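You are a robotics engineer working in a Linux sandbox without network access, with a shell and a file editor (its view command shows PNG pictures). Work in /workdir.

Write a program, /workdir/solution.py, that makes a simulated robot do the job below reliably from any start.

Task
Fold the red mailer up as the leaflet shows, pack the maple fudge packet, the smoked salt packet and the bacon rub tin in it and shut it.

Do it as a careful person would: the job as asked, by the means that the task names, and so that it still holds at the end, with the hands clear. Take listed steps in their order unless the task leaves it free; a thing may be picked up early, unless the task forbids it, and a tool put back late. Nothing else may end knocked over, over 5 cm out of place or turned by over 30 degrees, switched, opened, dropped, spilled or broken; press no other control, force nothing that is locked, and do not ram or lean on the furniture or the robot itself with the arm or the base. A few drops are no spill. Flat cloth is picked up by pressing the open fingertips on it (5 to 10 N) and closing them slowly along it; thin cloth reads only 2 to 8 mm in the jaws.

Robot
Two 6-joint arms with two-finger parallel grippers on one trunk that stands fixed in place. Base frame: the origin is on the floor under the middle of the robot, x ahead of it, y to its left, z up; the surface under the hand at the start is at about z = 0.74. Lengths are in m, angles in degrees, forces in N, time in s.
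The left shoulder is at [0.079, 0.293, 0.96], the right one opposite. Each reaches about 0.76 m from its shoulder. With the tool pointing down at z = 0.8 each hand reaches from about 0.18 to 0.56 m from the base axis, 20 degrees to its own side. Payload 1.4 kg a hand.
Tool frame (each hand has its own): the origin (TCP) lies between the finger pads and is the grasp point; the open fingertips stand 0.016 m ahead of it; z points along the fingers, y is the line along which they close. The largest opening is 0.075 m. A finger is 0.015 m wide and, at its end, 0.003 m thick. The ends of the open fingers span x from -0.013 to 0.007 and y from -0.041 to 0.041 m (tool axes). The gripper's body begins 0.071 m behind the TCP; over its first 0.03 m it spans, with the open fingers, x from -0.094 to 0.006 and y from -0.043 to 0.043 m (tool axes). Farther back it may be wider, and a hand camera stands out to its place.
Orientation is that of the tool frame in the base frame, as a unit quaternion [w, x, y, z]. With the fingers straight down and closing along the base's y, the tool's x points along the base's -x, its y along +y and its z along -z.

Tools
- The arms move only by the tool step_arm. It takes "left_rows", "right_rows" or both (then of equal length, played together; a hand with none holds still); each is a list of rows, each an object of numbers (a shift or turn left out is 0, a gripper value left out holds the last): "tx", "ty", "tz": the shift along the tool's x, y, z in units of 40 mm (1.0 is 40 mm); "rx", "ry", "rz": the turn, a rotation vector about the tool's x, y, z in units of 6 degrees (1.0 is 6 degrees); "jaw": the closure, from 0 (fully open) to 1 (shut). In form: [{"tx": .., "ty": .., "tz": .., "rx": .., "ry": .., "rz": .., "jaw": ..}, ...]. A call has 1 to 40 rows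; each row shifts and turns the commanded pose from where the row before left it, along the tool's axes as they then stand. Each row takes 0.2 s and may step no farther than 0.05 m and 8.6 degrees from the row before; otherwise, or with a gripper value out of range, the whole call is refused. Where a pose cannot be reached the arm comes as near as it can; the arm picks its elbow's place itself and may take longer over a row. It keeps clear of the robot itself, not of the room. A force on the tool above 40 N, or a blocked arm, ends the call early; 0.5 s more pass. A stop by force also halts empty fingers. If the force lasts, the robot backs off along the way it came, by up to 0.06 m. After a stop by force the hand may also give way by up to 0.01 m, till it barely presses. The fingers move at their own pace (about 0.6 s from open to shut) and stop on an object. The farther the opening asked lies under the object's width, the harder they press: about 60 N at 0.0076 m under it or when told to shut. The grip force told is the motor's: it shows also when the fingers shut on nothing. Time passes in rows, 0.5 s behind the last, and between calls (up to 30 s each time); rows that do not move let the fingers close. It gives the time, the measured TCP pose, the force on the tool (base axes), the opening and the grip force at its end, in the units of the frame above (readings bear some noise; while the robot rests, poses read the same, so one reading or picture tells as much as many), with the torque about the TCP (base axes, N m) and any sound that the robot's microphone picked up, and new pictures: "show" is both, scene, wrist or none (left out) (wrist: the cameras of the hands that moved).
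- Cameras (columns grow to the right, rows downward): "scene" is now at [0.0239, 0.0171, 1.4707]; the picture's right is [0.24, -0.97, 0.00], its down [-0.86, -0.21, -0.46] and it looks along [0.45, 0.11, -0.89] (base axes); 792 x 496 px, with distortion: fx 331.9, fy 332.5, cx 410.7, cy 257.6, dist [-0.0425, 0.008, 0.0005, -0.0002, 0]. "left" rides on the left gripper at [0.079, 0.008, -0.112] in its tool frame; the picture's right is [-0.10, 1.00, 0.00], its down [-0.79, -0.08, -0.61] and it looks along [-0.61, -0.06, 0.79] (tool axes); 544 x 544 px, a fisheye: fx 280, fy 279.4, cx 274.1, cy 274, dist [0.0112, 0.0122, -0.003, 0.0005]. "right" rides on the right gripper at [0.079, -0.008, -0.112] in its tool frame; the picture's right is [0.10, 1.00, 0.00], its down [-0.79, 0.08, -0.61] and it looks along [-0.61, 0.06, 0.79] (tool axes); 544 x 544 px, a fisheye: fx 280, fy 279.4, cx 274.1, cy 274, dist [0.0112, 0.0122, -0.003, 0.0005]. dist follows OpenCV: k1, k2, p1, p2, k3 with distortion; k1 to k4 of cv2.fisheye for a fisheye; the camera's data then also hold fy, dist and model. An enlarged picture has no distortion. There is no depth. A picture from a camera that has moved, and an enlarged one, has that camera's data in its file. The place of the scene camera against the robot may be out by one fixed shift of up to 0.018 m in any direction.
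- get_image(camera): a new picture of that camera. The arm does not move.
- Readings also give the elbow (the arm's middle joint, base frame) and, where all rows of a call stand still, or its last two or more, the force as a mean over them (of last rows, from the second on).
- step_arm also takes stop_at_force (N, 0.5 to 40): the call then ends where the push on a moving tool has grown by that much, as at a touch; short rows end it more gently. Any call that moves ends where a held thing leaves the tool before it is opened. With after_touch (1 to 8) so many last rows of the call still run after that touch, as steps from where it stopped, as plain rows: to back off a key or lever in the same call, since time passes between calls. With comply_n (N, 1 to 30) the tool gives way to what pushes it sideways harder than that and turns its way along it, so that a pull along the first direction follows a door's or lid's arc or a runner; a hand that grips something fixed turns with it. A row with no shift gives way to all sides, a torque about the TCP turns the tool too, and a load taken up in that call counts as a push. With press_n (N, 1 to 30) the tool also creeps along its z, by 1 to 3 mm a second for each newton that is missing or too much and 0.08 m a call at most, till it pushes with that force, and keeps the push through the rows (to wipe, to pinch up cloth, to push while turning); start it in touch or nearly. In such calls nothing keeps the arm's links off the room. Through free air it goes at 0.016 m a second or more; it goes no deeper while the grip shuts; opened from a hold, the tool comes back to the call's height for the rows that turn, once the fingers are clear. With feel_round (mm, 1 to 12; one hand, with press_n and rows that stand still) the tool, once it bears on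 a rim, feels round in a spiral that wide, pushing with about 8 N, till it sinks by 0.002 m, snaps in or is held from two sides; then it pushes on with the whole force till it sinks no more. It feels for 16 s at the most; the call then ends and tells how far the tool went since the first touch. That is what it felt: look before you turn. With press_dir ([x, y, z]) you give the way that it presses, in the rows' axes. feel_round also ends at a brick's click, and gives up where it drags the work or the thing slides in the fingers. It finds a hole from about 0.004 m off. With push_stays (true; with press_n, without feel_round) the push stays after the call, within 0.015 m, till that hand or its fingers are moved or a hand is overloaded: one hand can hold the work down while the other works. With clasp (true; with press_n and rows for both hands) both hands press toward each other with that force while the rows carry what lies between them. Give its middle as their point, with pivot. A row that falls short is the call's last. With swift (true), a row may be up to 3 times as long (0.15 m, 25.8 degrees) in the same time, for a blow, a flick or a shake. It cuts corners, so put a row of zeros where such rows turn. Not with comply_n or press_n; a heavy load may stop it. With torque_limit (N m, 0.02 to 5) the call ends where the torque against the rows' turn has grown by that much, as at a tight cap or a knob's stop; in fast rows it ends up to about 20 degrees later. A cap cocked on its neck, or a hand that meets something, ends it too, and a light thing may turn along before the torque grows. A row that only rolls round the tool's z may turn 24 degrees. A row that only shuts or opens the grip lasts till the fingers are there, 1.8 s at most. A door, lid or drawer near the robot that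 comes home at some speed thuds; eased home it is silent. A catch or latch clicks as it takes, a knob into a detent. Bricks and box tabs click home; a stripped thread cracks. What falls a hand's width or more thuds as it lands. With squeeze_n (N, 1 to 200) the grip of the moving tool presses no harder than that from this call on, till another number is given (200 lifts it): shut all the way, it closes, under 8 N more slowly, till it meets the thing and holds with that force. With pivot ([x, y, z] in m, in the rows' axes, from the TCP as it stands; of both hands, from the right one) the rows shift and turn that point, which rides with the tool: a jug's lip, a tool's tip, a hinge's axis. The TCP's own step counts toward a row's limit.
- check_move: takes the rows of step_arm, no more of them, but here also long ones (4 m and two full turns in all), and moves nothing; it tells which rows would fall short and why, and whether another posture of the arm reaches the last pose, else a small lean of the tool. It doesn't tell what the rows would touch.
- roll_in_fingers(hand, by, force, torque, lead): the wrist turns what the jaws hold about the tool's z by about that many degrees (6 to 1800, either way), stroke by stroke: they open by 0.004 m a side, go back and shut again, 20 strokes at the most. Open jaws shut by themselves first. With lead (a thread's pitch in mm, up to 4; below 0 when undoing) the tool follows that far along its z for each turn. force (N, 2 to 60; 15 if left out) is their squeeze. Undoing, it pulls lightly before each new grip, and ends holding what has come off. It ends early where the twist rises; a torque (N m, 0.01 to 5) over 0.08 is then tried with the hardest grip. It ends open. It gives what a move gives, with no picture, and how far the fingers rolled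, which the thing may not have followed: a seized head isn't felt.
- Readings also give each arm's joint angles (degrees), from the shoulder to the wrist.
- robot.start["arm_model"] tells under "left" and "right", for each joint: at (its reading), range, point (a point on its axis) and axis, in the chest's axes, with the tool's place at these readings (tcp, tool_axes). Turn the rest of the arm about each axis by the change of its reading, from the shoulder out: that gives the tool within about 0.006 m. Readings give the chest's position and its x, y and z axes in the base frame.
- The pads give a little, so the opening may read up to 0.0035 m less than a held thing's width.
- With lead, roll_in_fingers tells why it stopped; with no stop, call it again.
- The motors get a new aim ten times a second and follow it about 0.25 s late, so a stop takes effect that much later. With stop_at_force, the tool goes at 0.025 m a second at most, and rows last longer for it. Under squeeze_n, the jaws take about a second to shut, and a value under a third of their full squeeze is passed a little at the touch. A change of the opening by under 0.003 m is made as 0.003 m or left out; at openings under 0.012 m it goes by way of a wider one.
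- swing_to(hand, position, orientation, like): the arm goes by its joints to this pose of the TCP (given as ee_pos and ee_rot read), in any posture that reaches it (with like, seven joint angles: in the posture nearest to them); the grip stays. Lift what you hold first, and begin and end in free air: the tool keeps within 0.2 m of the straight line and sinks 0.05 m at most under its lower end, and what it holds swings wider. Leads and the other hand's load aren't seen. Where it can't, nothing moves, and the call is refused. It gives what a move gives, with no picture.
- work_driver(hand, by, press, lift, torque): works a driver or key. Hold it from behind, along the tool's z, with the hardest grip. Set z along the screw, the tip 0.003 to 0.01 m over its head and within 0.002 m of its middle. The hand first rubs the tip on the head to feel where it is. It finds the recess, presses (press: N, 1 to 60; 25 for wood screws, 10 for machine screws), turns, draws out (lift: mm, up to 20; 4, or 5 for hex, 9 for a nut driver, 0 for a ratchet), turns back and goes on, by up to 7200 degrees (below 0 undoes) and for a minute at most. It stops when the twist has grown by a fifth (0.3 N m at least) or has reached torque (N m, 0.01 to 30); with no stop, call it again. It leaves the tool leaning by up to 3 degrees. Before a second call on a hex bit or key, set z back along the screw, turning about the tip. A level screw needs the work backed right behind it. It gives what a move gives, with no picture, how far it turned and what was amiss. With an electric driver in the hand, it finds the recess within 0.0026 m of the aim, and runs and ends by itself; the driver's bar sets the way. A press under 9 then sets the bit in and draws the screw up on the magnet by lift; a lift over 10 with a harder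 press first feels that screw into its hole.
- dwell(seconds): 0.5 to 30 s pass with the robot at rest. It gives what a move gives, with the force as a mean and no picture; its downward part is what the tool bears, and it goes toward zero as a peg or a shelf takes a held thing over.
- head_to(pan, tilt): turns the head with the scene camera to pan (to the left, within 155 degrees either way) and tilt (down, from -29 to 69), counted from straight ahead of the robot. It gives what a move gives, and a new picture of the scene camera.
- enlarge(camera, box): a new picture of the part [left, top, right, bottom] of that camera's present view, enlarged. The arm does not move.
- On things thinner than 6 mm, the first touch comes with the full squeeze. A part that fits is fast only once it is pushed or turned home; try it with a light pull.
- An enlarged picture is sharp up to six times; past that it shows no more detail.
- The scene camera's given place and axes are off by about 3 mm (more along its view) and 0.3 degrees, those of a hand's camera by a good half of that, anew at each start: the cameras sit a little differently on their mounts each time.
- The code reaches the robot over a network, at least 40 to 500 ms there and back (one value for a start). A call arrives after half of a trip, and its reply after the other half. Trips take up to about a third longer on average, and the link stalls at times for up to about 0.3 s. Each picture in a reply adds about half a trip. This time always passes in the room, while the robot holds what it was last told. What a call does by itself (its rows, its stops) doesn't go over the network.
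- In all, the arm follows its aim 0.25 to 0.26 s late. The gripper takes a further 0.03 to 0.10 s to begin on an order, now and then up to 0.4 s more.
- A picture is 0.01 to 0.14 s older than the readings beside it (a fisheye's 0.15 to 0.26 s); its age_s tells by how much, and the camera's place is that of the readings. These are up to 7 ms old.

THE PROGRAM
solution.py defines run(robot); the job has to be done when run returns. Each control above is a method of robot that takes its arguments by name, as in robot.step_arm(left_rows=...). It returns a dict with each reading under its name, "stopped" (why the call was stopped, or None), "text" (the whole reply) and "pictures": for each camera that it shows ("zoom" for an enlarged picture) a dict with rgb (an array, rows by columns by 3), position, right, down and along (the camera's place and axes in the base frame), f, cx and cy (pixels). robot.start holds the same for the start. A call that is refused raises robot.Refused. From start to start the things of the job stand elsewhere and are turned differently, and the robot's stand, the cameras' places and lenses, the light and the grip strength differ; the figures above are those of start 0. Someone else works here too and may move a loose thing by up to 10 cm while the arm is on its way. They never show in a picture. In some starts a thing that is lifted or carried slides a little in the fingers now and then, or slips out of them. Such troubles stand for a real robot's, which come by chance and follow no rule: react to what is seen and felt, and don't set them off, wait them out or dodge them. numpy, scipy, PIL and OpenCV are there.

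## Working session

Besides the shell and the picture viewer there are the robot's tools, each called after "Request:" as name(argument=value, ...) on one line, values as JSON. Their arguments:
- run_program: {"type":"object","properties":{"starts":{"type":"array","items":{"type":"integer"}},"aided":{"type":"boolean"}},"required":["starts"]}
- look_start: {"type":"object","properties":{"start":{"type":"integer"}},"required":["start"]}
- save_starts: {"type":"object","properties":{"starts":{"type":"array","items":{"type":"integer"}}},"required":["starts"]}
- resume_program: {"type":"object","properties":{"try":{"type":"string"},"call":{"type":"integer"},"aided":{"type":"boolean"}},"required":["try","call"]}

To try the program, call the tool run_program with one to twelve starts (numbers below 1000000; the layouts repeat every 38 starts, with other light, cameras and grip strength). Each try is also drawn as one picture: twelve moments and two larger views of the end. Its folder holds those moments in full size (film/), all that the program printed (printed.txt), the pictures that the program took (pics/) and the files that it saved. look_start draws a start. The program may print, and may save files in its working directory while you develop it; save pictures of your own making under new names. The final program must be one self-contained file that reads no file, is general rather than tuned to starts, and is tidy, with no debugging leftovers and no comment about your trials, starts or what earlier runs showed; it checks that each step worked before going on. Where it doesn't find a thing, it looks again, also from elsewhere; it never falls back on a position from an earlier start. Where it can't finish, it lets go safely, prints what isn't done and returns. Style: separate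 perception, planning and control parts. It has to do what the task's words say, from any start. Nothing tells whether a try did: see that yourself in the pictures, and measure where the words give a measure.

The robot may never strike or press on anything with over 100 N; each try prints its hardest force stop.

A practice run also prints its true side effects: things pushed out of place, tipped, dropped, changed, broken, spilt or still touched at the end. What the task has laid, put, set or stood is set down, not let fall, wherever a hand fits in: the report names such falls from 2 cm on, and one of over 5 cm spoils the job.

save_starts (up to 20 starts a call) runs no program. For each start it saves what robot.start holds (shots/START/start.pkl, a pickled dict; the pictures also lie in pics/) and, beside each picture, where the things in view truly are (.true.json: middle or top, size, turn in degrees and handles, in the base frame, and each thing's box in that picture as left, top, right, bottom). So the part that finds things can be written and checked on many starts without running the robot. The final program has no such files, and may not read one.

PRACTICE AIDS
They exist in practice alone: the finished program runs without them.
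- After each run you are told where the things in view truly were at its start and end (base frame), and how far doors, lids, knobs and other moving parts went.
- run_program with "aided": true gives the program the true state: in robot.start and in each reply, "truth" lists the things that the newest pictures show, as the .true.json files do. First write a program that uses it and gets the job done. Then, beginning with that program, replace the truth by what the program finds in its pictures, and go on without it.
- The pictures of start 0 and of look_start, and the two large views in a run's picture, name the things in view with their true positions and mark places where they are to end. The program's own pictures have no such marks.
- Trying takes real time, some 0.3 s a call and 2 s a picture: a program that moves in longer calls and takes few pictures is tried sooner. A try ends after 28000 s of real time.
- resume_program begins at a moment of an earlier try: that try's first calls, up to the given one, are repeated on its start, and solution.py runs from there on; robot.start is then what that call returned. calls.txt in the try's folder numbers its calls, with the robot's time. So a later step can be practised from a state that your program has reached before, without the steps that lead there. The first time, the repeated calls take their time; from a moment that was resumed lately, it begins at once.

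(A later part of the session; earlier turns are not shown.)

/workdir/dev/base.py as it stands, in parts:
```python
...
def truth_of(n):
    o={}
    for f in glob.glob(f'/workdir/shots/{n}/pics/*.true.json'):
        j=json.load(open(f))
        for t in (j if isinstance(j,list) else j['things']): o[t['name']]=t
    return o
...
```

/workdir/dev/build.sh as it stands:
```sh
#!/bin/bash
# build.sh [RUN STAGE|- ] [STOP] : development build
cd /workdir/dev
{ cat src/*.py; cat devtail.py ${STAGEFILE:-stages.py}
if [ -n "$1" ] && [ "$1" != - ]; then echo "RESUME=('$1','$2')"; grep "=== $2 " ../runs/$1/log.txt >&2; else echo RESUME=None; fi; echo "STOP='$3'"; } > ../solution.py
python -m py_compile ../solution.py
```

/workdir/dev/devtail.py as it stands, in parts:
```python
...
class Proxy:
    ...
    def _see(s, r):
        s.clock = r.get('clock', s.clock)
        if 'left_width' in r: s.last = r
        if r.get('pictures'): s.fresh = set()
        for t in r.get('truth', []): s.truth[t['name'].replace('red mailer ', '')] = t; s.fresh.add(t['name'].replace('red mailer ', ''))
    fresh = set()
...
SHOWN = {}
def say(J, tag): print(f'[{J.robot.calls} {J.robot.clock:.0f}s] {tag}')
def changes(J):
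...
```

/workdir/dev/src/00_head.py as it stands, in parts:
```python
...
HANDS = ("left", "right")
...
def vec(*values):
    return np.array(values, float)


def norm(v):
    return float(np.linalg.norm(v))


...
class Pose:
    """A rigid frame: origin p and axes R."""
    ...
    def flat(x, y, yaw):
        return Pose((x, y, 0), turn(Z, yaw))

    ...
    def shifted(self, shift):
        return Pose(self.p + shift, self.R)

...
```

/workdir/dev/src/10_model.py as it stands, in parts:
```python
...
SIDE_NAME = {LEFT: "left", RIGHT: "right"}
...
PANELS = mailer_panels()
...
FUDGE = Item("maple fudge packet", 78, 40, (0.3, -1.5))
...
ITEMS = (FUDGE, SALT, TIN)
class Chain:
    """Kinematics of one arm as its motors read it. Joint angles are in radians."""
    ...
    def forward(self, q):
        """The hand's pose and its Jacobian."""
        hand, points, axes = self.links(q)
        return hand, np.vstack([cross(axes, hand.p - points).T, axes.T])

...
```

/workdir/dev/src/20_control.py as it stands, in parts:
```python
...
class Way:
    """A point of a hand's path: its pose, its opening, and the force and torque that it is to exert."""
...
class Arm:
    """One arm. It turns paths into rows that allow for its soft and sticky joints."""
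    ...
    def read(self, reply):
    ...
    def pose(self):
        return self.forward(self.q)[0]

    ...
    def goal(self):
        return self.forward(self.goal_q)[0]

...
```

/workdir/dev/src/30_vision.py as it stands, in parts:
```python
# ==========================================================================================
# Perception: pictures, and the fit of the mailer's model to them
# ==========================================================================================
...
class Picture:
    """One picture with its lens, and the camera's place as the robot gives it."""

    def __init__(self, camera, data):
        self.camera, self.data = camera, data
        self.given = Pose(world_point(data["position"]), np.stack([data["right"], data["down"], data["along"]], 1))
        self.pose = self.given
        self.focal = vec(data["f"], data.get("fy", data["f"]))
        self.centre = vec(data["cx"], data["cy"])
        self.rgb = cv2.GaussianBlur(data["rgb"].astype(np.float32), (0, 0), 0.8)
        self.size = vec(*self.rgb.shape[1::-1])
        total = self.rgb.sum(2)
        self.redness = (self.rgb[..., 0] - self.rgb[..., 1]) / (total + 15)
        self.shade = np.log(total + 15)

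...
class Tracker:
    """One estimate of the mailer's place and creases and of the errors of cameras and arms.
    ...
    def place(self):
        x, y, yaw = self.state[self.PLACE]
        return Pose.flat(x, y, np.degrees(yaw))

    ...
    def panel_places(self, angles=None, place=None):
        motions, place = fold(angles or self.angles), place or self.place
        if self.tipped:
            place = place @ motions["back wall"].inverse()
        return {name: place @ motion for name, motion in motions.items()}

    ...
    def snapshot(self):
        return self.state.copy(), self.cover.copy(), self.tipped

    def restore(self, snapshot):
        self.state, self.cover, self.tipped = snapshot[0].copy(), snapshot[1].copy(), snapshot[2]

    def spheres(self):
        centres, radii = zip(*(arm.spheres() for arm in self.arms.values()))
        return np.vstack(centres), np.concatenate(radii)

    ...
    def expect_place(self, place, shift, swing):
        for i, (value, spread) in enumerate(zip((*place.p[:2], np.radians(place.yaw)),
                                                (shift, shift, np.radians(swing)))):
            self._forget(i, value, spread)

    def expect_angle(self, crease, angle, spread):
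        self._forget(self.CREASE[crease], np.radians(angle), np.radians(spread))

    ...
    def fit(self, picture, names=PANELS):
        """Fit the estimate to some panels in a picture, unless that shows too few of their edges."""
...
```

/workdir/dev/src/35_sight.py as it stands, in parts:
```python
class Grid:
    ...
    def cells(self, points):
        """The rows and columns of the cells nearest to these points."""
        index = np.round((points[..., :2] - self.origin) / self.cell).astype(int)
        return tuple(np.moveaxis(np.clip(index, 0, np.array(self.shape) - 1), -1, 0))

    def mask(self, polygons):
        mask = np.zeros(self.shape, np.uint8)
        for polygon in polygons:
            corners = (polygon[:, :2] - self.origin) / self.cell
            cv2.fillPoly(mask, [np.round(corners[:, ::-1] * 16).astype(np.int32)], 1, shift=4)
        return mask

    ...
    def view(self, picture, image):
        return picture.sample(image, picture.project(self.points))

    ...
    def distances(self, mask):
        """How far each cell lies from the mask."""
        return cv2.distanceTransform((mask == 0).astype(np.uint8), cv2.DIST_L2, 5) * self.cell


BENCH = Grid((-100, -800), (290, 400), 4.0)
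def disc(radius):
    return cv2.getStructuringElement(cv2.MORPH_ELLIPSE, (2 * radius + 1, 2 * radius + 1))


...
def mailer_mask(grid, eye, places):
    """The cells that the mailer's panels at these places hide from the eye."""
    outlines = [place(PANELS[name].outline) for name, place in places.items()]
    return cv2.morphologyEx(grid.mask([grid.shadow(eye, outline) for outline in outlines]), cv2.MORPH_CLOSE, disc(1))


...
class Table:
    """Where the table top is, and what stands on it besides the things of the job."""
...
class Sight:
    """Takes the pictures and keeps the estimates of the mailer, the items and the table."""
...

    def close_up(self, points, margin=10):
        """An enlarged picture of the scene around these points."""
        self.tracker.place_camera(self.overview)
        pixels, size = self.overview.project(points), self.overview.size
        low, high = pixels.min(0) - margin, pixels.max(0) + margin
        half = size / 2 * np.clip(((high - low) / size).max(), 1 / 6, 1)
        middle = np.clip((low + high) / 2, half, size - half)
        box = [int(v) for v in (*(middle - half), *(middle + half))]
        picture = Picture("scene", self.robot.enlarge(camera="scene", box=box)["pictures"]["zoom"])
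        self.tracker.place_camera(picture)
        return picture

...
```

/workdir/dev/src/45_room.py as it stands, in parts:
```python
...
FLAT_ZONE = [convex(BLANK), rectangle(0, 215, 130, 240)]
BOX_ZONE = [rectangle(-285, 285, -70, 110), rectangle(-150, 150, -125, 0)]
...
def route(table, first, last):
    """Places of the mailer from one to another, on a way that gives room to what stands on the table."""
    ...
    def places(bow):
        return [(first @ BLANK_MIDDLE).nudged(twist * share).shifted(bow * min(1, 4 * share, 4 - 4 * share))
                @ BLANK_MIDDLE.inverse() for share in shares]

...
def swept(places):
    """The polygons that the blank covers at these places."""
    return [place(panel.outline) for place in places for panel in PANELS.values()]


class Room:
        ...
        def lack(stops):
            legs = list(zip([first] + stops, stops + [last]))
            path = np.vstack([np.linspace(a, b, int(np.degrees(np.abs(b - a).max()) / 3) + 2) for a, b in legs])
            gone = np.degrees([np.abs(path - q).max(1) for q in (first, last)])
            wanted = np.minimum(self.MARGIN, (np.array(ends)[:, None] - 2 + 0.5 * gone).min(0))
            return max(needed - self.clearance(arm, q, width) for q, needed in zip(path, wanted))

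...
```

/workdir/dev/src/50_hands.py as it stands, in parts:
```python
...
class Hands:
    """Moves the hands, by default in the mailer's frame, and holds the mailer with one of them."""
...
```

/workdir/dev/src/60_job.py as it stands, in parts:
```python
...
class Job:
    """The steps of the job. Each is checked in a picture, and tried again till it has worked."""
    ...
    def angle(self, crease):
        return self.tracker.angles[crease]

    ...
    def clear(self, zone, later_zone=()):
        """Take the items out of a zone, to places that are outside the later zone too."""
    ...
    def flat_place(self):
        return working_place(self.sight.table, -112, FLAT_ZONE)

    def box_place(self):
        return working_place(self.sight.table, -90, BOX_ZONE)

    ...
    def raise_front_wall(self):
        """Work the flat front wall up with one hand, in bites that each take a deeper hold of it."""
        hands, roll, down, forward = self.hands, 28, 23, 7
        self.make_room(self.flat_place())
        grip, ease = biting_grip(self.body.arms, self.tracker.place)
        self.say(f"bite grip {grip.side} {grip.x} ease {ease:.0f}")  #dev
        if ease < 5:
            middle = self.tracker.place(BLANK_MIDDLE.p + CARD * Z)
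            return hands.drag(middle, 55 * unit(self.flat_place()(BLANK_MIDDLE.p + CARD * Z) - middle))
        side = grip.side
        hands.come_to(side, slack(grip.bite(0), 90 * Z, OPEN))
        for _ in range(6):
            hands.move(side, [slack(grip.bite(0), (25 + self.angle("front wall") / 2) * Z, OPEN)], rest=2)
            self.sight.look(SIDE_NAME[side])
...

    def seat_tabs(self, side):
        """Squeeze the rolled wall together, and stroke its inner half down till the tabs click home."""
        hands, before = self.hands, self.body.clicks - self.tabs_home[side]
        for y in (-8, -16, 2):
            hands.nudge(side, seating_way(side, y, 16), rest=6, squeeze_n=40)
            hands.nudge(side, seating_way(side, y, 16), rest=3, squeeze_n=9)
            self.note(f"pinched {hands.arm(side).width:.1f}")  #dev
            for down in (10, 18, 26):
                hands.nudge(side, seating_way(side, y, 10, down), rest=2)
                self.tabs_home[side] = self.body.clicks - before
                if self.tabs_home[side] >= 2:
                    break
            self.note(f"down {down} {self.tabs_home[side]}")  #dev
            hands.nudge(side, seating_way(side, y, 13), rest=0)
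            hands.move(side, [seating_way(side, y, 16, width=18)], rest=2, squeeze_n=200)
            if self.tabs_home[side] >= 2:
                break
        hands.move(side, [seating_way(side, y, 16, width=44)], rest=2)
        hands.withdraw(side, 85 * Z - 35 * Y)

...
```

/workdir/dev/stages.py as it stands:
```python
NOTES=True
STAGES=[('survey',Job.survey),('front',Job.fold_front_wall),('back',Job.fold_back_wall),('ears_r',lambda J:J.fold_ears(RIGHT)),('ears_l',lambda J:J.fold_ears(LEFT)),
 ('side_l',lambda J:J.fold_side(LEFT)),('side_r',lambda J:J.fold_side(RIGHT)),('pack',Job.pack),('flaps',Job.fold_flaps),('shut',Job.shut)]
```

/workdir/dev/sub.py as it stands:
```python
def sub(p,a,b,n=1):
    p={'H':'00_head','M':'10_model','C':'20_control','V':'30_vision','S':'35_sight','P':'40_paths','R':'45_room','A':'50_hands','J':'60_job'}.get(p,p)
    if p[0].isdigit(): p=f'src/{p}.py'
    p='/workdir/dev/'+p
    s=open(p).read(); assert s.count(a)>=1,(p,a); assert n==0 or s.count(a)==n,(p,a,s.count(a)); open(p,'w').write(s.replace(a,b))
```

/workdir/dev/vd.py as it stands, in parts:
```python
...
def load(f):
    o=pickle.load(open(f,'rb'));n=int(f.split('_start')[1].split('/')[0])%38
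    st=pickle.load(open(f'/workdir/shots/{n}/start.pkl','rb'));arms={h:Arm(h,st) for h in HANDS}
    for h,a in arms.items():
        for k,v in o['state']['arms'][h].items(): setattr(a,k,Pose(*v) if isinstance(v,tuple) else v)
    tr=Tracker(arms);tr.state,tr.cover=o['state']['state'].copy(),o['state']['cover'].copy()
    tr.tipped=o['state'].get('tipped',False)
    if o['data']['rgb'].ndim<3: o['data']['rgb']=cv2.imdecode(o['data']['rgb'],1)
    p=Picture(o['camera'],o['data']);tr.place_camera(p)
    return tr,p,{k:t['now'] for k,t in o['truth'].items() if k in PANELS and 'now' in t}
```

View /workdir/view/a.png

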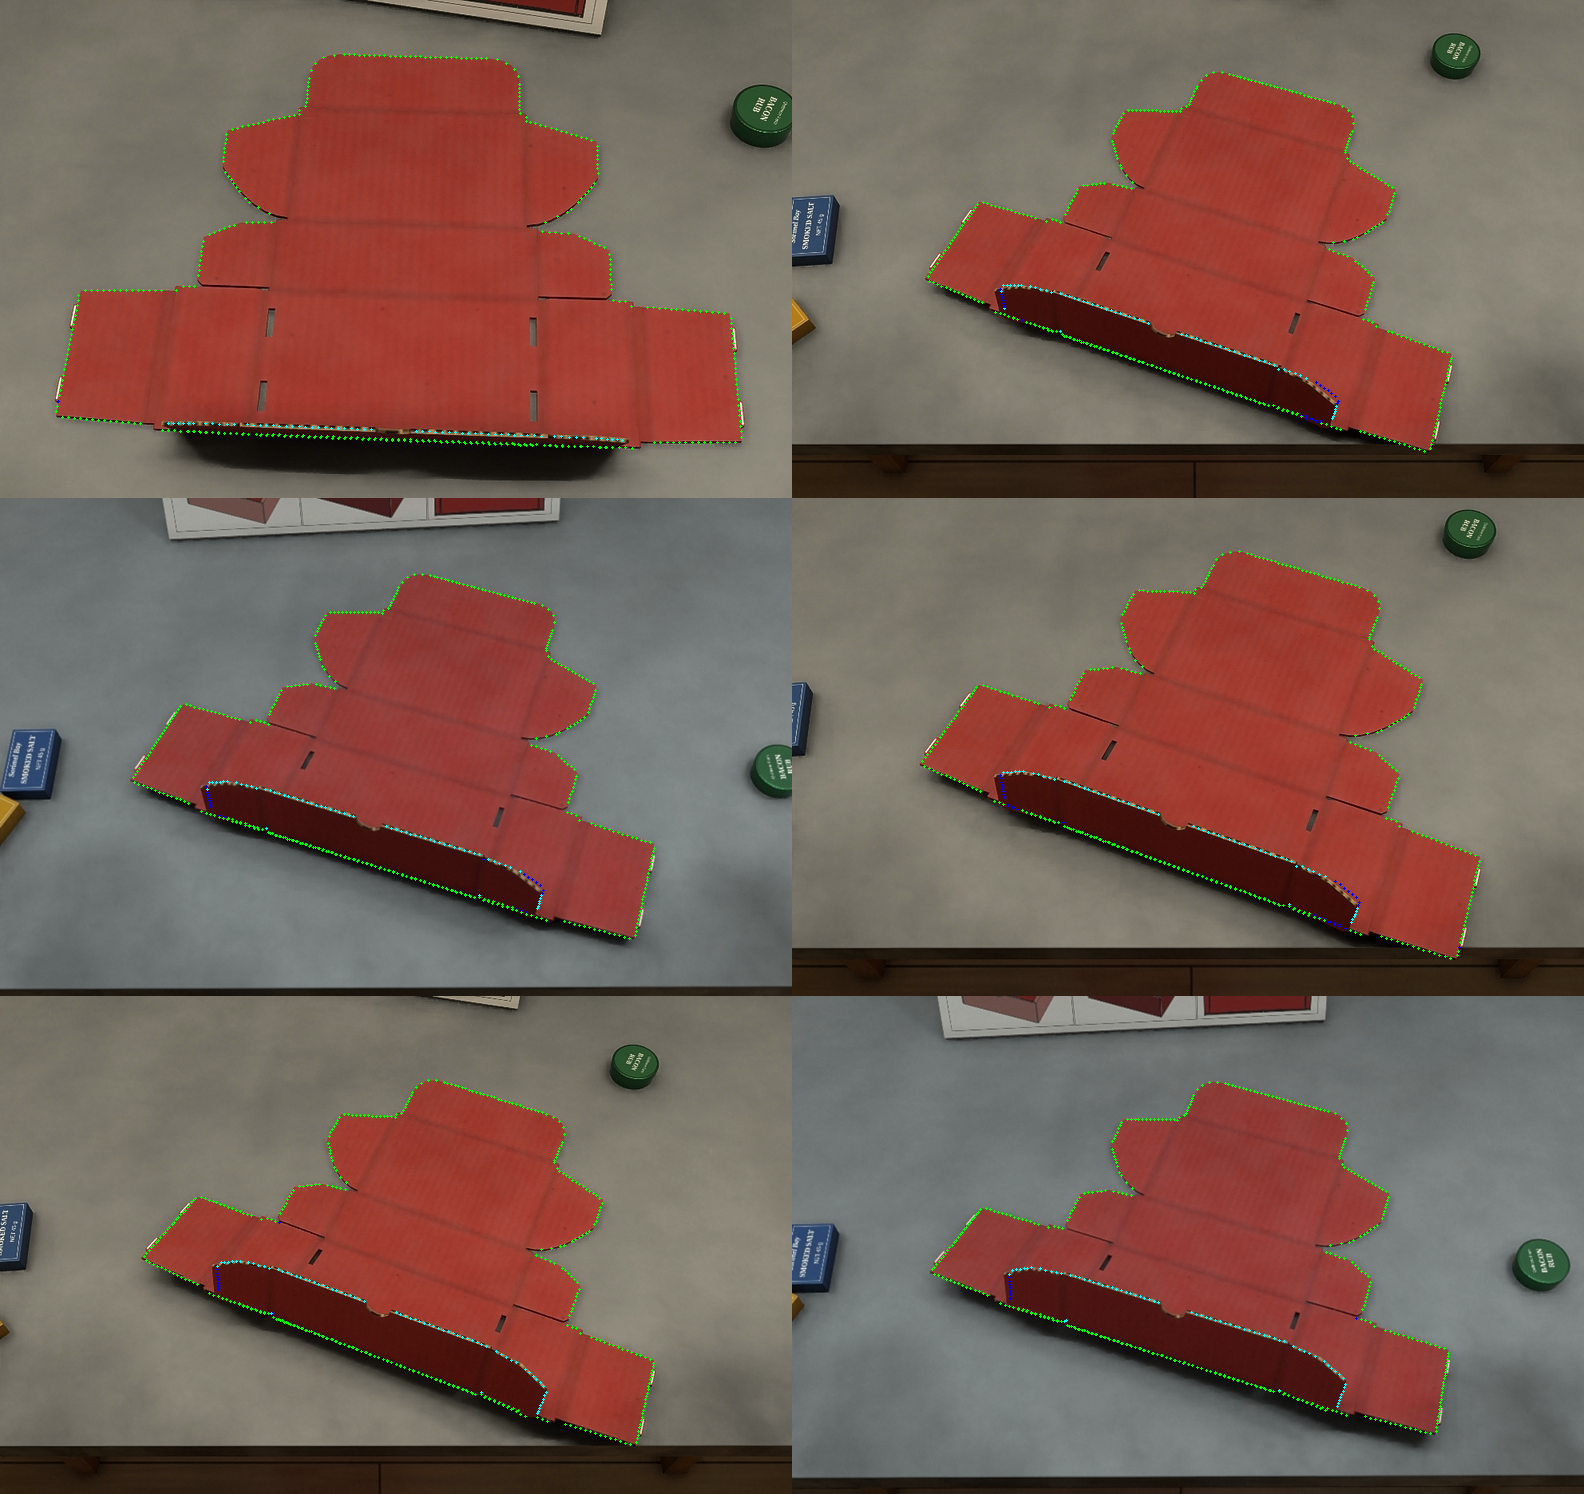

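```bash
cd /workdir/dev; python - <<'E'
from sub import sub
sub('J','angle < 7 else','angle < 5 else')
sub('J','''        self.tracker.expect_angle("back wall", 12, 5)
''','''        self.tracker.expect_angle("back wall", 9, 5)
        self.tracker.tipped = True
''')
sub('A','''Way(touch.pose, -force * Z)], step=10)
''','''Way(touch.pose, -force * Z)], step=10)
        self.tracker.tipped = False
''')
E
cat > mock.py <<'E'
"""kinematic dry run: the world does what the program expects.  python mock.py layouts..."""
import sys,glob,pickle,json,time,traceback
for _f in sorted(glob.glob('/workdir/dev/src/*.py')): exec(compile(open(_f).read(),_f,'exec'))
np.set_printoptions(precision=0,suppress=True,linewidth=200)
def truth_of(n):
    o={}
    for f in glob.glob(f'/workdir/shots/{n}/pics/*.true.json'):
        j=json.load(open(f))
        for t in (j if isinstance(j,list) else j['things']): o[t['name']]=t
    return o
VERB=len(sys.argv)==2
def where(): return '>'.join(f.name for f in traceback.extract_stack() if f.name not in('achieve','__init__') and (hasattr(Job,f.name) or hasattr(Hands,f.name)))[-50:]
class Mock:
    def __init__(s,n): s.start=pickle.load(open(f'/workdir/shots/{n}/start.pkl','rb'));s.T=truth_of(n);s.clock=0;s.calls=0;s.held={};s.low=(99,'')
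    def reply(s):
        r=dict(stopped=None,text='');w=where();s.calls+=1
        for h,a in J.body.arms.items():
            p=a.chain.forward(a.goal_q)[0]@Pose(-16*Z);x,y,z,ww=Rotation.from_matrix(p.R).as_quat()
            r[f'{h}_ee_pos']=(p.p+740*Z)/1000;r[f'{h}_ee_rot']=[ww,x,y,z];q=np.zeros(7);q[Chain.JOINTS]=np.degrees(a.goal_q);r[f'{h}_joint angles']=q
            wd=max(a.width_sent,2.2)
            for i,pl in J.sight.items.items():
                if a.width_sent<1 and 'pick_up' in w and norm(pl.p-a.goal.p)<25: s.held[h]=i
            if a.width_sent>1: s.held.pop(h,None)
            if h in s.held: wd=s.held[h].width-1.5
            r[f'{h}_width']=wd/1000;r[f'{h}_contact_force']=[0,0,0]
            if a.load[2]<-9 and 'seat_tabs' in w and a.name!=SIDE_NAME[J.hands.holder]: r['text']='heard click click'
        return r
    def step_arm(s,**k):
        s.clock+=.2*max(len(k.get('left_rows',[])),len(k.get('right_rows',[])))+.8;return s.reply()
    def dwell(s,seconds): s.clock+=seconds;return s.reply()
    def head_to(s,**k): pass
def say(J,t):
    if VERB or t.startswith(('park','carried','bite grip','drag')): print(f'[{J.robot.calls} {J.robot.clock:.0f}s]',t)
Job.say=say;Job.note=lambda J,t:None
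_solve=Arm.solve;MISSED={}
def solve(s,pose,q=None):
    q,m=_solve(s,pose,q)
    if m>3 and sys._getframe(1).f_code.co_name.startswith('rows') and m>MISSED.get(where(),0)+10: MISSED[where()]=m;print('   MISS',s.name,round(m),pose.p.round(),np.degrees(q).round(),where())
    return q,m
Arm.solve=solve
def find_mailer(s,creases=(),anywhere=False):
    m=J.robot.T['red mailer'];s.overview=Picture('scene',J.robot.start['pictures']['scene']);tr=s.tracker
    tr.expect_place(Pose.flat(m['centre'][0]*1000,m['centre'][1]*1000,m['yaw']),5,2)
    a={h:Arm(h,J.robot.start) for h in HANDS};t=Tracker(a);t.restore(tr.snapshot());t.fit(s.overview)
    s.table=Table(s.overview,t.spheres(),mailer_mask(BENCH,s.overview.pose.p,t.panel_places()))
    for i in ITEMS:
        m=J.robot.T.get(i.name)
        s.items[i]=Pose.flat(m['centre'][0]*1000,m['centre'][1]*1000,m['yaw']) if m else Pose.flat(450,-400+130*ITEMS.index(i)*0+800*(i is FUDGE),0)
    return True
Sight.find_mailer=find_mailer;Sight.map_table=lambda s:None
for f in('picture','look','measure','close_up'): setattr(Sight,f,lambda s,*a,**k:None)
Sight.find_item=Sight.check_item=lambda s,*a,**k:True
_drag=Hands.drag
def drag(s,point,shift,*a):
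    say(J,f'drag {point} by {shift}');_drag(s,point,shift,*a)
    if point[2]<5: P=s.tracker.place;s.tracker.expect_place(P.shifted(shift),5,2)
    for i,p in s.sight.items.items():
        if norm((p.p-point)[:2])<5: s.sight.items[i]=p.shifted(shift)
Hands.drag=drag
try: exec(open('/workdir/dev/mock_extra.py').read())
except FileNotFoundError: pass
exec(open('/workdir/dev/stages.py').read())
for n in sys.argv[1:]:
    print('####',n);J=Job(Mock(n));t=time.time();MISSED.clear()
    try:
        for name,f in STAGES: f(J)
    except Failure as e: print('FAILURE',e)
    except Exception: traceback.print_exc(file=sys.stdout)
    print(f'end {J.robot.calls} calls {J.robot.clock:.0f}s cpu {time.time()-t:.0f}')
E
OMP_NUM_THREADS=1 python mock.py 17
```

```text
#### 17
[2 7s] raise the front wall
[2 7s] clear the table
[2 7s] park maple fudge packet [568. 217.   0.] 133 -> [368. 400.   0.] 155
   journey left 1 -2 [23. 23.]
[11 29s] bite grip 1 70 ease 19
[13 34s] bite 0.0
[19 50s] bite 10.0
[26 69s] bite 25.0
[33 91s] bite 62.0
[35 96s] raise the back wall
[39 107s] carried 1 32 4 to [400.   0.   0.] -112
[52 155s] raise the back wall
[63 197s] raise the back wall
[74 245s] turn the right back ear in
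[74 245s] clear the table
[74 245s] park smoked salt packet [448. 338.   0.] -59 -> [452. 340.   0.] 130
   journey left 2 -2 [23. 23.]
[83 272s] clear the table
[83 272s] park smoked salt packet [452. 340.   0.] 130 -> [452. 340.   0.] 180
   journey left 1 -2 [23. 23.]
[96 304s] carried -1 -50 4 to [400.   0.   0.] -90
[102 322s] turn the right back ear in
[108 342s] turn the right front ear in
[115 362s] turn the left back ear in
   journey right 1 -9 [170.  45.]
[127 395s] turn the left back ear in
[133 415s] turn the left front ear in
[140 435s] fold the left side
[163 484s] fold the right side
   journey left 1 -9 [170.  45.]
[189 542s] maple fudge packet at [-400.  -32.    0.]
[189 542s] pack the maple fudge packet
   journey left 1 -2 [21. 15.]
   journey left 1 -2 [ 22. 170.]
[199 568s] maple fudge packet at [-54.   4.   0.]
[199 568s] bacon rub tin at [278. 281.   0.]
[199 568s] pack the bacon rub tin
[199 568s] park bacon rub tin [ 681. -278.    0.] 152 -> [ 428. -356.    0.] 130
   journey right 1 -2 [16. 16.]
[208 593s] bacon rub tin at [356.  28.   0.]
[208 593s] pack the bacon rub tin
   journey right 2 -2 [21. 15.]
   journey right 1 -2 [ 22. 170.]
[218 621s] bacon rub tin at [51. -5.  0.]
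[218 621s] smoked salt packet at [-340.   52.    0.]
[218 621s] pack the smoked salt packet
   journey left 2 -2 [21. 15.]
   journey left 2 -2 [ 22. 170.]
[228 649s] smoked salt packet at [-4.  2.  0.]
[228 649s] turn the left lid wing in
[236 676s] turn the right lid wing in
[246 708s] bend the tuck flap
[254 739s] shut the lid
end 269 calls 783s cpu 6
```

```bash
cd /workdir/dev; python - <<'E'
from sub import sub
sub('R','''def swept(places):
    """The polygons that the blank covers at these places."""
    return [place(panel.outline) for place in places for panel in PANELS.values()]
''','''def swept(tracker, places):
    """The polygons that the mailer covers at these places."""
    return [panel(PANELS[name].outline) for place in places for name, panel in tracker.panel_places(place=place).items()]
''')
sub('J','''        flat, box = self.flat_place(), self.box_place()
        zones = [box(polygon) for polygon in BOX_ZONE]
        if self.angle("back wall") < 60:
            self.clear(zones + [flat(polygon) for polygon in FLAT_ZONE]
                       + swept(route(self.sight.table, self.tracker.place, goal)))
        else:
            self.clear(zones + [self.tracker.place(polygon) for polygon in BOX_ZONE])
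''','''        zone = swept(self.tracker, route(self.sight.table, self.tracker.place, goal)) + list(map(self.box_place(), BOX_ZONE))
        self.clear(zone + list(map(self.flat_place(), FLAT_ZONE)) if self.angle("back wall") < 60 else zone)
''')
sub('J','''    def clear(self, zone, later_zone=()):
        """Take the items out of a zone, to places that are outside the later zone too."""''','''    def clear(self, zone):
        """Take the items out of a zone."""''')
sub('J','[*zone, *later_zone]','zone')
sub('R','''    gaps = [BENCH.distances(BENCH.mask(zone))[BENCH.cells(spots)] - item.width / 2 - 28,
''','''    distances = BENCH.distances(BENCH.mask(zone))
    gaps = [distances[BENCH.cells(spots)] - item.length / 2 - 28,
''')
E
(OMP_NUM_THREADS=1 python mock.py $(seq 0 18) > o1.txt &  OMP_NUM_THREADS=1 python mock.py $(seq 19 37) > o2.txt; wait); cat o1.txt o2.txt | grep -v 'journey.* -[0-9]* \[' | sed 's/maple fudge packet/F/;s/smoked salt packet/S/;s/bacon rub tin/T/;s/  */ /g;s/^\[[0-9]* [0-9]*s\]//;s/ 0\.\]/]/g;s/\.//g' | tr '\n' ';' | sed 's/####/\n#/g'
```

```text
# 0; park F [357 304] 168 -> [428 352] 180; park S [566 141] 49 -> [524 388] 90; park T [ 506 -276] 109 -> [ 428 -356] 180; bite grip -1 70 ease 6; carried 1 32 5 to [400 0] -112; carried -1 -50 4 to [400 0] -90;end 260 calls 762s cpu 6;
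# 1; park F [561 239] -19 -> [428 352] 0; park T [ 504 -290] -123 -> [ 428 -356] 180; bite grip -1 32 ease 28; carried 1 32 6 to [370 -0] -112; carried -1 -50 4 to [400 0] -90; park S [300 344] -52 -> [428 352] -25;end 260 calls 754s cpu 5;
# 2; park F [493 182] 163 -> [428 352] 180; bite grip 1 70 ease 17; carried -1 32 13 to [400 0] -112; carried 1 32 2 to [400 0] -112; carried -1 -50 4 to [400 0] -90;end 249 calls 743s cpu 4;
# 3; park F [466 190] 156 -> [452 364] 180; park S [365 312] 177 -> [344 352] 90; park T [ 388 -278] 92 -> [ 428 -344] 180; bite grip -1 -70 ease -11; drag [319 -58 3] by [52 17]; bite grip 1 -70 ease 10; carried 1 -70 4 to [375 0] -112; carried 1 32 2 to [375 0] -112; carried -1 -50 4 to [400 0] -90;end 271 calls 793s cpu 7;
# 4; drag [336 -19 18] by [ 26 -86]; drag [ 362 -105 18] by [ 26 -86]; drag [ 388 -191 18] by [ 26 -86]; park T [ 414 -277] -12 -> [ 392 -320] 90; park T [ 392 -320] 90 -> [ 392 -320] 180; park T [ 392 -320] 180 -> [ 392 -320] 180; park T [ 392 -320] 180 -> [ 392 -320] 180; park T [ 392 -320] 180 -> [ 392 -320] 180; park T [ 392 -320] 180 -> [ 392 -320] 180;FAILURE could not clear the table;end 68 calls 174s cpu 28;
# 5; bite grip -1 -70 ease 19; carried -1 -32 10 to [395 -0] -112; carried 1 32 2 to [395 0] -112; carried -1 -50 4 to [400 0] -90;end 240 calls 714s cpu 7;
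# 6; park S [295 283] -38 -> [428 352] -25; bite grip 1 70 ease 24; carried 1 32 5 to [400 0] -112; carried -1 -50 4 to [400 0] -90;end 242 calls 713s cpu 5;
# 7; park F [381 289] 1 -> [428 352] 0; park T [ 342 -228] -18 -> [ 428 -344] 60; bite grip -1 -32 ease 21; carried 1 32 6 to [400 0] -112; carried -1 -50 4 to [400 0] -90;end 251 calls 742s cpu 7;
# 8; park S [505 308] 41 -> [500 352] 0; bite grip -1 -70 ease 29; carried 1 32 7 to [400 0] -112; carried -1 -50 4 to [400 0] -90;end 242 calls 714s cpu 5;
# 9; park F [426 316] -6 -> [428 352] 0; bite grip 1 70 ease 23; carried 1 32 4 to [400 0] -112; carried -1 -50 4 to [400 0] -90; drag [605 333 18] by [-90 -2];end 246 calls 728s cpu 6;
# 10; park F [338 253] 8 -> [512 352] 0; park T [ 225 -164] 2 -> [ 404 -344] -60; bite grip 1 70 ease 22; carried 1 32 6 to [400 -0] -112; carried -1 -50 4 to [400 0] -90;end 251 calls 738s cpu 5;
# 11; drag [644 78 18] by [-58 69]; park F [586 147] 46 -> [644 268] 0; park S [545 285] 72 -> [560 244] 90; park S [560 244] 90 -> [560 244] 180; park T [ 229 -168] 146 -> [ 428 -356] -155; bite grip -1 -70 ease 19; carried 1 -32 6 to [400 0] -112; carried 1 32 2 to [400 0] -112; carried -1 -50 4 to [400 0] -90; journey left 2 4 [ 9 15];end 280 calls 820s cpu 7;
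# 12; park F [440 291] 114 -> [428 352] 180; park S [522 195] 81 -> [536 340] 180; bite grip 1 -70 ease 22; carried 1 32 5 to [400 0] -112; carried -1 -50 4 to [400 0] -90;end 251 calls 735s cpu 5;
# 13; park T [ 471 -278] 58 -> [ 428 -356] 150; bite grip -1 -70 ease 23; carried -1 -70 13 to [400 -0] -112; carried 1 32 2 to [400 0] -112; carried -1 -50 4 to [400 0] -90; park F [216 249] -173 -> [428 352] 155; park S [234 370] -137 -> [428 352] 155;end 267 calls 785s cpu 5;
# 14; park T [ 510 -265] -5 -> [ 428 -344] 90; bite grip -1 -70 ease 29; carried -1 -32 10 to [400 0] -112; carried 1 32 2 to [400 0] -112; carried -1 -50 4 to [400 0] -90;end 249 calls 741s cpu 6;
# 15; park F [486 214] -91 -> [488 388] 180; park S [411 319] 114 -> [392 352] 155; park T [ 314 -300] -145 -> [ 392 -344] 180; bite grip 1 -70 ease 20; carried 1 32 4 to [400 0] -112; carried -1 -50 4 to [400 0] -90;end 260 calls 760s cpu 5;
# 16; park F [530 225] 24 -> [428 352] 0; park S [351 261] -154 -> [332 388] 130; bite grip 1 -70 ease 28; carried 1 32 4 to [385 -0] -112; carried -1 -50 4 to [400 0] -90;end 251 calls 735s cpu 5;
# 17; park F [568 217] 133 -> [380 412] 180; bite grip 1 70 ease 19; carried 1 32 4 to [400 0] -112; carried -1 -50 4 to [400 0] -90; park T [ 681 -278] 152 -> [ 428 -344] 130;end 251 calls 735s cpu 5;
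# 18; park F [342 262] -160 -> [344 388] 130; bite grip -1 -32 ease 18; carried -1 32 9 to [400 0] -112; carried 1 32 2 to [400 0] -112; carried -1 -50 4 to [400 0] -90; journey left 2 0 [21 15];end 249 calls 735s cpu 4;
# 19; park F [489 308] -33 -> [428 352] 0; bite grip -1 70 ease 23; carried 1 32 6 to [400 -0] -112; carried -1 -50 4 to [400 0] -90; park S [237 378] 104 -> [428 352] -25;end 251 calls 737s cpu 5;
# 20; park F [394 273] 131 -> [428 352] 180; park S [532 248] -171 -> [464 304] 180; park S [464 304] 180 -> [464 304] 180; park S [464 304] 180 -> [464 304] 180; park S [464 304] 180 -> [464 304] 180; park S [464 304] 180 -> [464 304] 180; park S [464 304] 180 -> [464 304] 180; park S [464 304] 180 -> [464 304] 180; park S [464 304] 180 -> [464 304] 180;FAILURE could not clear the table;end 83 calls 184s cpu 2;
# 21; park F [222 350] -48 -> [476 424] -50; park T [ 334 -225] 19 -> [ 248 -248] 30; bite grip -1 -70 ease -1; drag [352 145 3] by [ 29 -47]; bite grip 1 -70 ease 11; carried 1 32 6 to [400 0] -112; carried -1 -50 4 to [400 0] -90;end 255 calls 765s cpu 7;
# 22; park F [291 266] 17 -> [464 388] -50; park S [390 316] -140 -> [368 352] 130; bite grip 1 70 ease 23; carried 1 32 3 to [400 0] -112; carried -1 -50 4 to [400 0] -90;end 251 calls 739s cpu 5;
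# 23; park F [324 314] 89 -> [428 448] 155; park T [ 477 -145] -41 -> [ 344 -344] 80; bite grip -1 70 ease 15; carried -1 -32 17 to [400 -0] -112; carried 1 32 2 to [400 0] -112; carried -1 -50 4 to [400 0] -90;end 259 calls 767s cpu 7;
# 24; park F [315 212] -29 -> [428 352] 0; bite grip 1 -32 ease 28; carried 1 32 4 to [400 0] -112; carried -1 -50 4 to [400 0] -90;end 242 calls 711s cpu 6;
# 25; park S [537 264] 95 -> [428 352] 180; bite grip 1 32 ease 22; carried 1 32 4 to [400 0] -112; carried -1 -50 4 to [400 0] -90; drag [732 203 18] by [-83 35]; park F [649 238] 123 -> [500 280] 180;end 255 calls 749s cpu 7;
# 26; park F [515 182] 62 -> [428 352] 180; park S [341 303] 11 -> [332 388] -50; park T [ 546 -244] 82 -> [ 428 -356] 180; bite grip 1 -70 ease 16; carried 1 -70 3 to [360 -0] -112; carried 1 32 2 to [360 0] -112; carried -1 -50 4 to [400 0] -90;end 267 calls 780s cpu 7;
# 27; park F [353 253] -68 -> [476 352] 0; park T [ 424 -246] 144 -> [ 428 -344] 180; bite grip 1 70 ease 29; carried 1 32 3 to [400 0] -112; carried -1 -50 4 to [400 0] -90; park S [368 363] -163 -> [428 352] 180;end 260 calls 753s cpu 6;
# 28; park F [426 437] 9 -> [464 460] 0; park T [ 320 -311] 60 -> [ 332 -344] 150; bite grip 1 70 ease 19; carried 1 32 8 to [400 0] -112; carried -1 -50 4 to [400 0] -90; park S [227 345] 52 -> [428 352] -25;end 260 calls 762s cpu 6;
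# 29; park F [499 243] -135 -> [428 352] 180; park S [251 134] -158 -> [464 304] 130; park S [464 304] 130 -> [464 304] 180; park S [464 304] 180 -> [464 304] 180; park S [464 304] 180 -> [464 304] 180; park S [464 304] 180 -> [464 304] 180; park S [464 304] 180 -> [464 304] 180; park S [464 304] 180 -> [464 304] 180; park S [464 304] 180 -> [464 304] 180;FAILURE could not clear the table;end 83 calls 190s cpu 2;
# 30; park F [410 182] 19 -> [428 352] 0; park S [310 228] 86 -> [332 340] 90; bite grip 1 -32 ease 22; carried 1 -70 7 to [400 0] -112; carried 1 32 2 to [400 0] -112; carried -1 -50 4 to [400 0] -90;end 258 calls 760s cpu 6;
# 31; park T [ 553 -264] -114 -> [ 428 -344] 180; bite grip 1 -70 ease 29; carried 1 70 11 to [410 -45] -67; carried 1 32 6 to [400 0] -112; carried -1 -50 4 to [400 0] -90; journey left 1 0 [21 15];end 249 calls 737s cpu 9;
# 32; park F [483 86] -172 -> [428 352] 180; bite grip -1 32 ease 19; carried 1 32 5 to [360 -0] -112; carried -1 -50 4 to [400 0] -90; journey left 2 8 [ 4 15];end 242 calls 713s cpu 5;
# 33; park T [ 234 -137] -131 -> [ 308 -320] 180; bite grip -1 70 ease 17; carried -1 70 11 to [400 0] -112; carried 1 32 2 to [400 0] -112; carried -1 -50 4 to [400 0] -90; park F [298 349] -15 -> [404 280] 0;end 258 calls 754s cpu 15;
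# 34; park F [623 214] -144 -> [428 352] 180; park T [ 362 -271] -15 -> [ 428 -356] 90; bite grip -1 -32 ease 23; carried 1 32 5 to [400 0] -112; carried -1 -50 4 to [400 0] -90;end 251 calls 742s cpu 6;
# 35; park F [411 318] 11 -> [428 352] 0; park S [363 155] -20 -> [332 388] -50; bite grip 1 32 ease 29; carried 1 70 11 to [388 -52] -86; carried 1 32 4 to [400 0] -112; carried -1 -50 4 to [400 0] -90;end 258 calls 760s cpu 6;
# 36; park S [508 180] -87 -> [488 340] 180; bite grip 1 -32 ease 26; carried 1 32 3 to [400 0] -112; carried -1 -50 4 to [400 0] -90; journey right 2 9 [21 15];end 242 calls 720s cpu 7;
# 37; drag [622 246 18] by [-82 36]; park F [540 282] 94 -> [440 436] 180; park T [ 376 -125] -42 -> [ 260 -248] -30; bite grip 1 70 ease 19; carried 1 32 6 to [400 0] -112; carried -1 -50 4 to [400 0] -90;end 255 calls 762s cpu 7;/workdir/dev/src/35_sight.py:36: RuntimeWarning: overflow encountered in multiply
  return cv2.distanceTransform((mask == 0).astype(np.uint8), cv2.DIST_L2, 5) * self.cell
/workdir/dev/src/35_sight.py:36: RuntimeWarning: overflow encountered in multiply
  return cv2.distanceTransform((mask == 0).astype(np.uint8), cv2.DIST_L2, 5) * self.cell
```

```bash
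cd /workdir/dev; cat c3.py; cat > c7.py <<'E'
import sys
src=open('/workdir/dev/mock.py').read().split("for n in sys.argv[1:]")[0];exec(src)
ims=[]
for n in sys.argv[1:]:
    J=Job(Mock(n));J.sight.find_mailer();p=J.sight.overview;T=J.sight.table
    im=np.clip(BENCH.view(p,p.rgb)*1.2,0,255).astype(np.uint8)[...,::-1].copy()
    zone=swept(J.tracker,route(T,J.tracker.place,J.flat_place()))+list(map(J.box_place(),BOX_ZONE))+list(map(J.flat_place(),FLAT_ZONE))
    for m,c in((T.top,(0,255,0)),(T.things,(255,0,255)),(BENCH.mask(zone),(255,255,0))): im[(m-cv2.erode(m,disc(1)))>0]=c
    im=cv2.resize(im[50:260,30:370][::-1,::-1].copy(),None,fx=1.5,fy=1.5);cv2.putText(im,n,(5,20),0,.7,(0,255,255),2);ims.append(im)
while len(ims)%3: ims.append(ims[0]*0)
cv2.imwrite('/workdir/view/a.png',np.vstack([np.hstack(ims[i:i+3]) for i in range(0,len(ims),3)]))
E
python c7.py 4 20 29 33 21 37 11 25 23 2>&1 | tail -3
```

```text
exec(open('/workdir/dev/base.py').read())
import sys,time
def show(p,T,label):
    im=BENCH.view(p,p.data['rgb'])[...,::-1].copy()
    im[T.bare>0]=im[T.bare>0]*[.7,1,.7];im[T.things>0]=im[T.things>0]*.5+[127,0,0]
    im[cv2.morphologyEx(T.top,cv2.MORPH_GRADIENT,disc(1))>0]=(0,255,255)
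    im=np.ascontiguousarray(im[::-1,::-1][10:240,30:370]);cv2.putText(im,label,(2,14),0,.5,(255,255,0),2);return cv2.resize(im,None,fx=.72,fy=.72,interpolation=cv2.INTER_AREA)
if __name__=='__main__':
  ims=[]
  for n in range(36):
    s=pickle.load(open(f'/workdir/shots/{n}/start.pkl','rb'));t=truth_of(n);arms={h:Arm(h,s) for h in HANDS};tr=Tracker(arms);sp=tr.spheres()
    p=Picture('scene',s['pictures']['scene']);m=t['red mailer'];P=Pose.flat(m['centre'][0]*1000,m['centre'][1]*1000,m['yaw'])
    sc,P=match_mailer(p,sp,{},P,[0],40)
    ims.append(show(p,Table(p,sp,mailer_mask(BENCH,p.pose.p,P,{})),str(n)))
  save(ims,6)
/workdir/dev/src/35_sight.py:36: RuntimeWarning: overflow encountered in multiply
  return cv2.distanceTransform((mask == 0).astype(np.uint8), cv2.DIST_L2, 5) * self.cell
```

View /workdir/view/a.png

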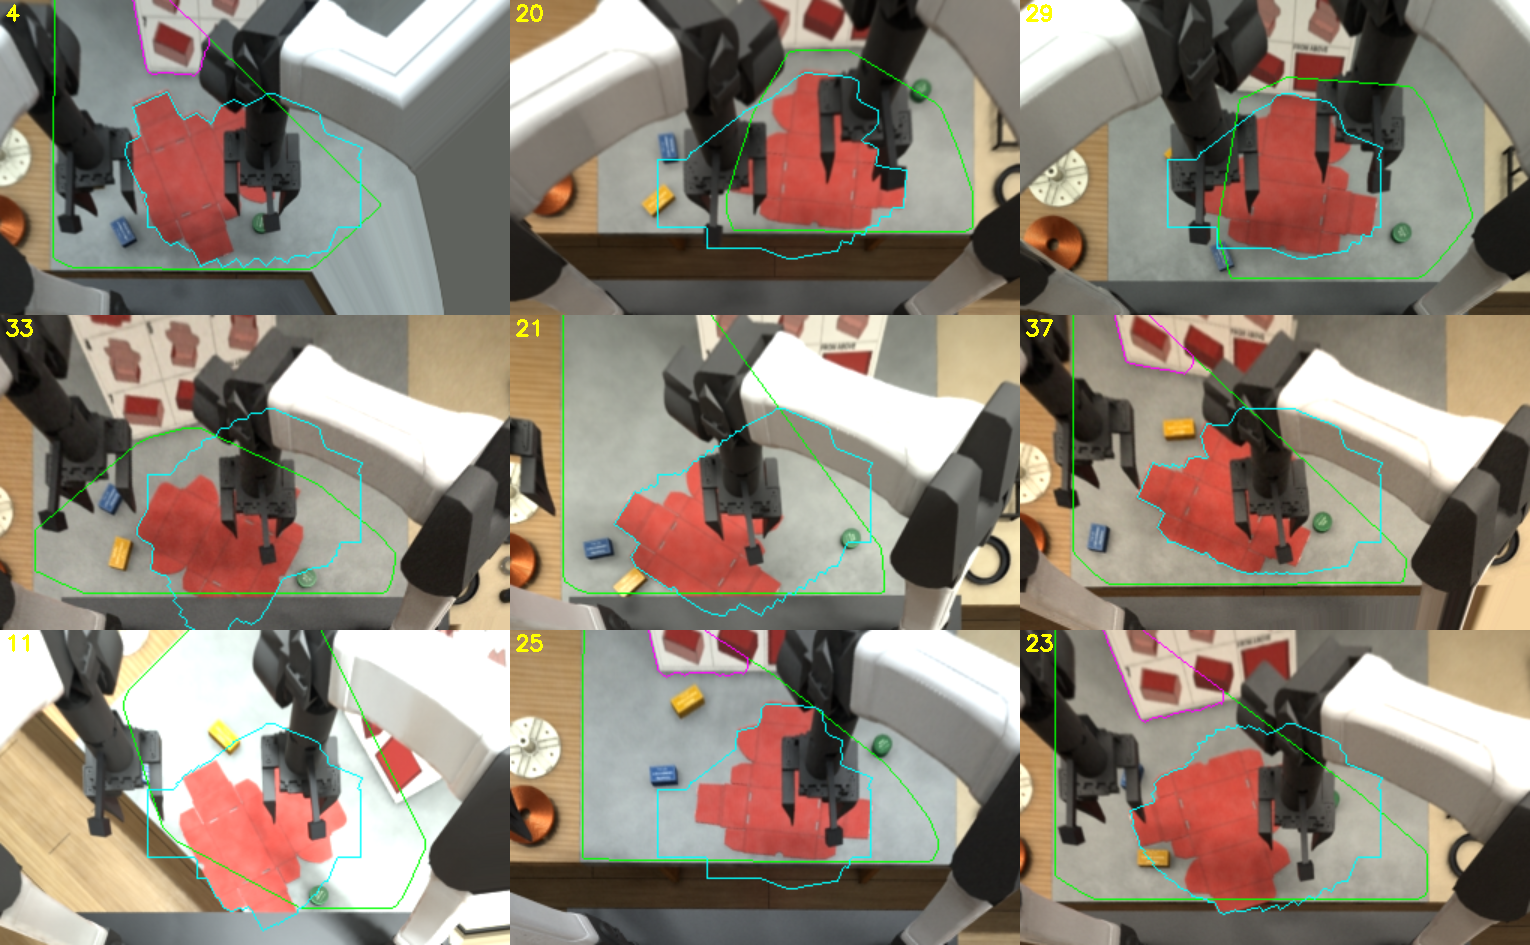

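```bash
cd /workdir/dev; python - <<'E'
from sub import sub
sub('S','''cv2.DIST_L2, 5) * self.cell''','''cv2.DIST_L2, 5).clip(0, 1000) * self.cell''')
sub('R','''    side = np.sign(here.p[1] - sight.tracker.place.p[1])
    cost = 8 * np.maximum(-np.min(gaps, 0), 0) + np.linalg.norm(spots - vec(430, side * 350, 0), axis=1)
    for least, spot in itertools.product((8, 1), spots[np.argsort(cost)[:60:4]]):
''','''    side, lack = np.sign(here.p[1] - sight.tracker.place.p[1]), np.maximum(-np.min(gaps, 0), 0)
    cost = 8 * lack + np.linalg.norm(spots - vec(430, side * 350, 0), axis=1)
    order = np.argsort(cost)
    for least, spot in itertools.product((8, 1), spots[order[lack[order] < 10][:120:4]]):
''')
E
./build.sh - -
```

```text
(no output)
```

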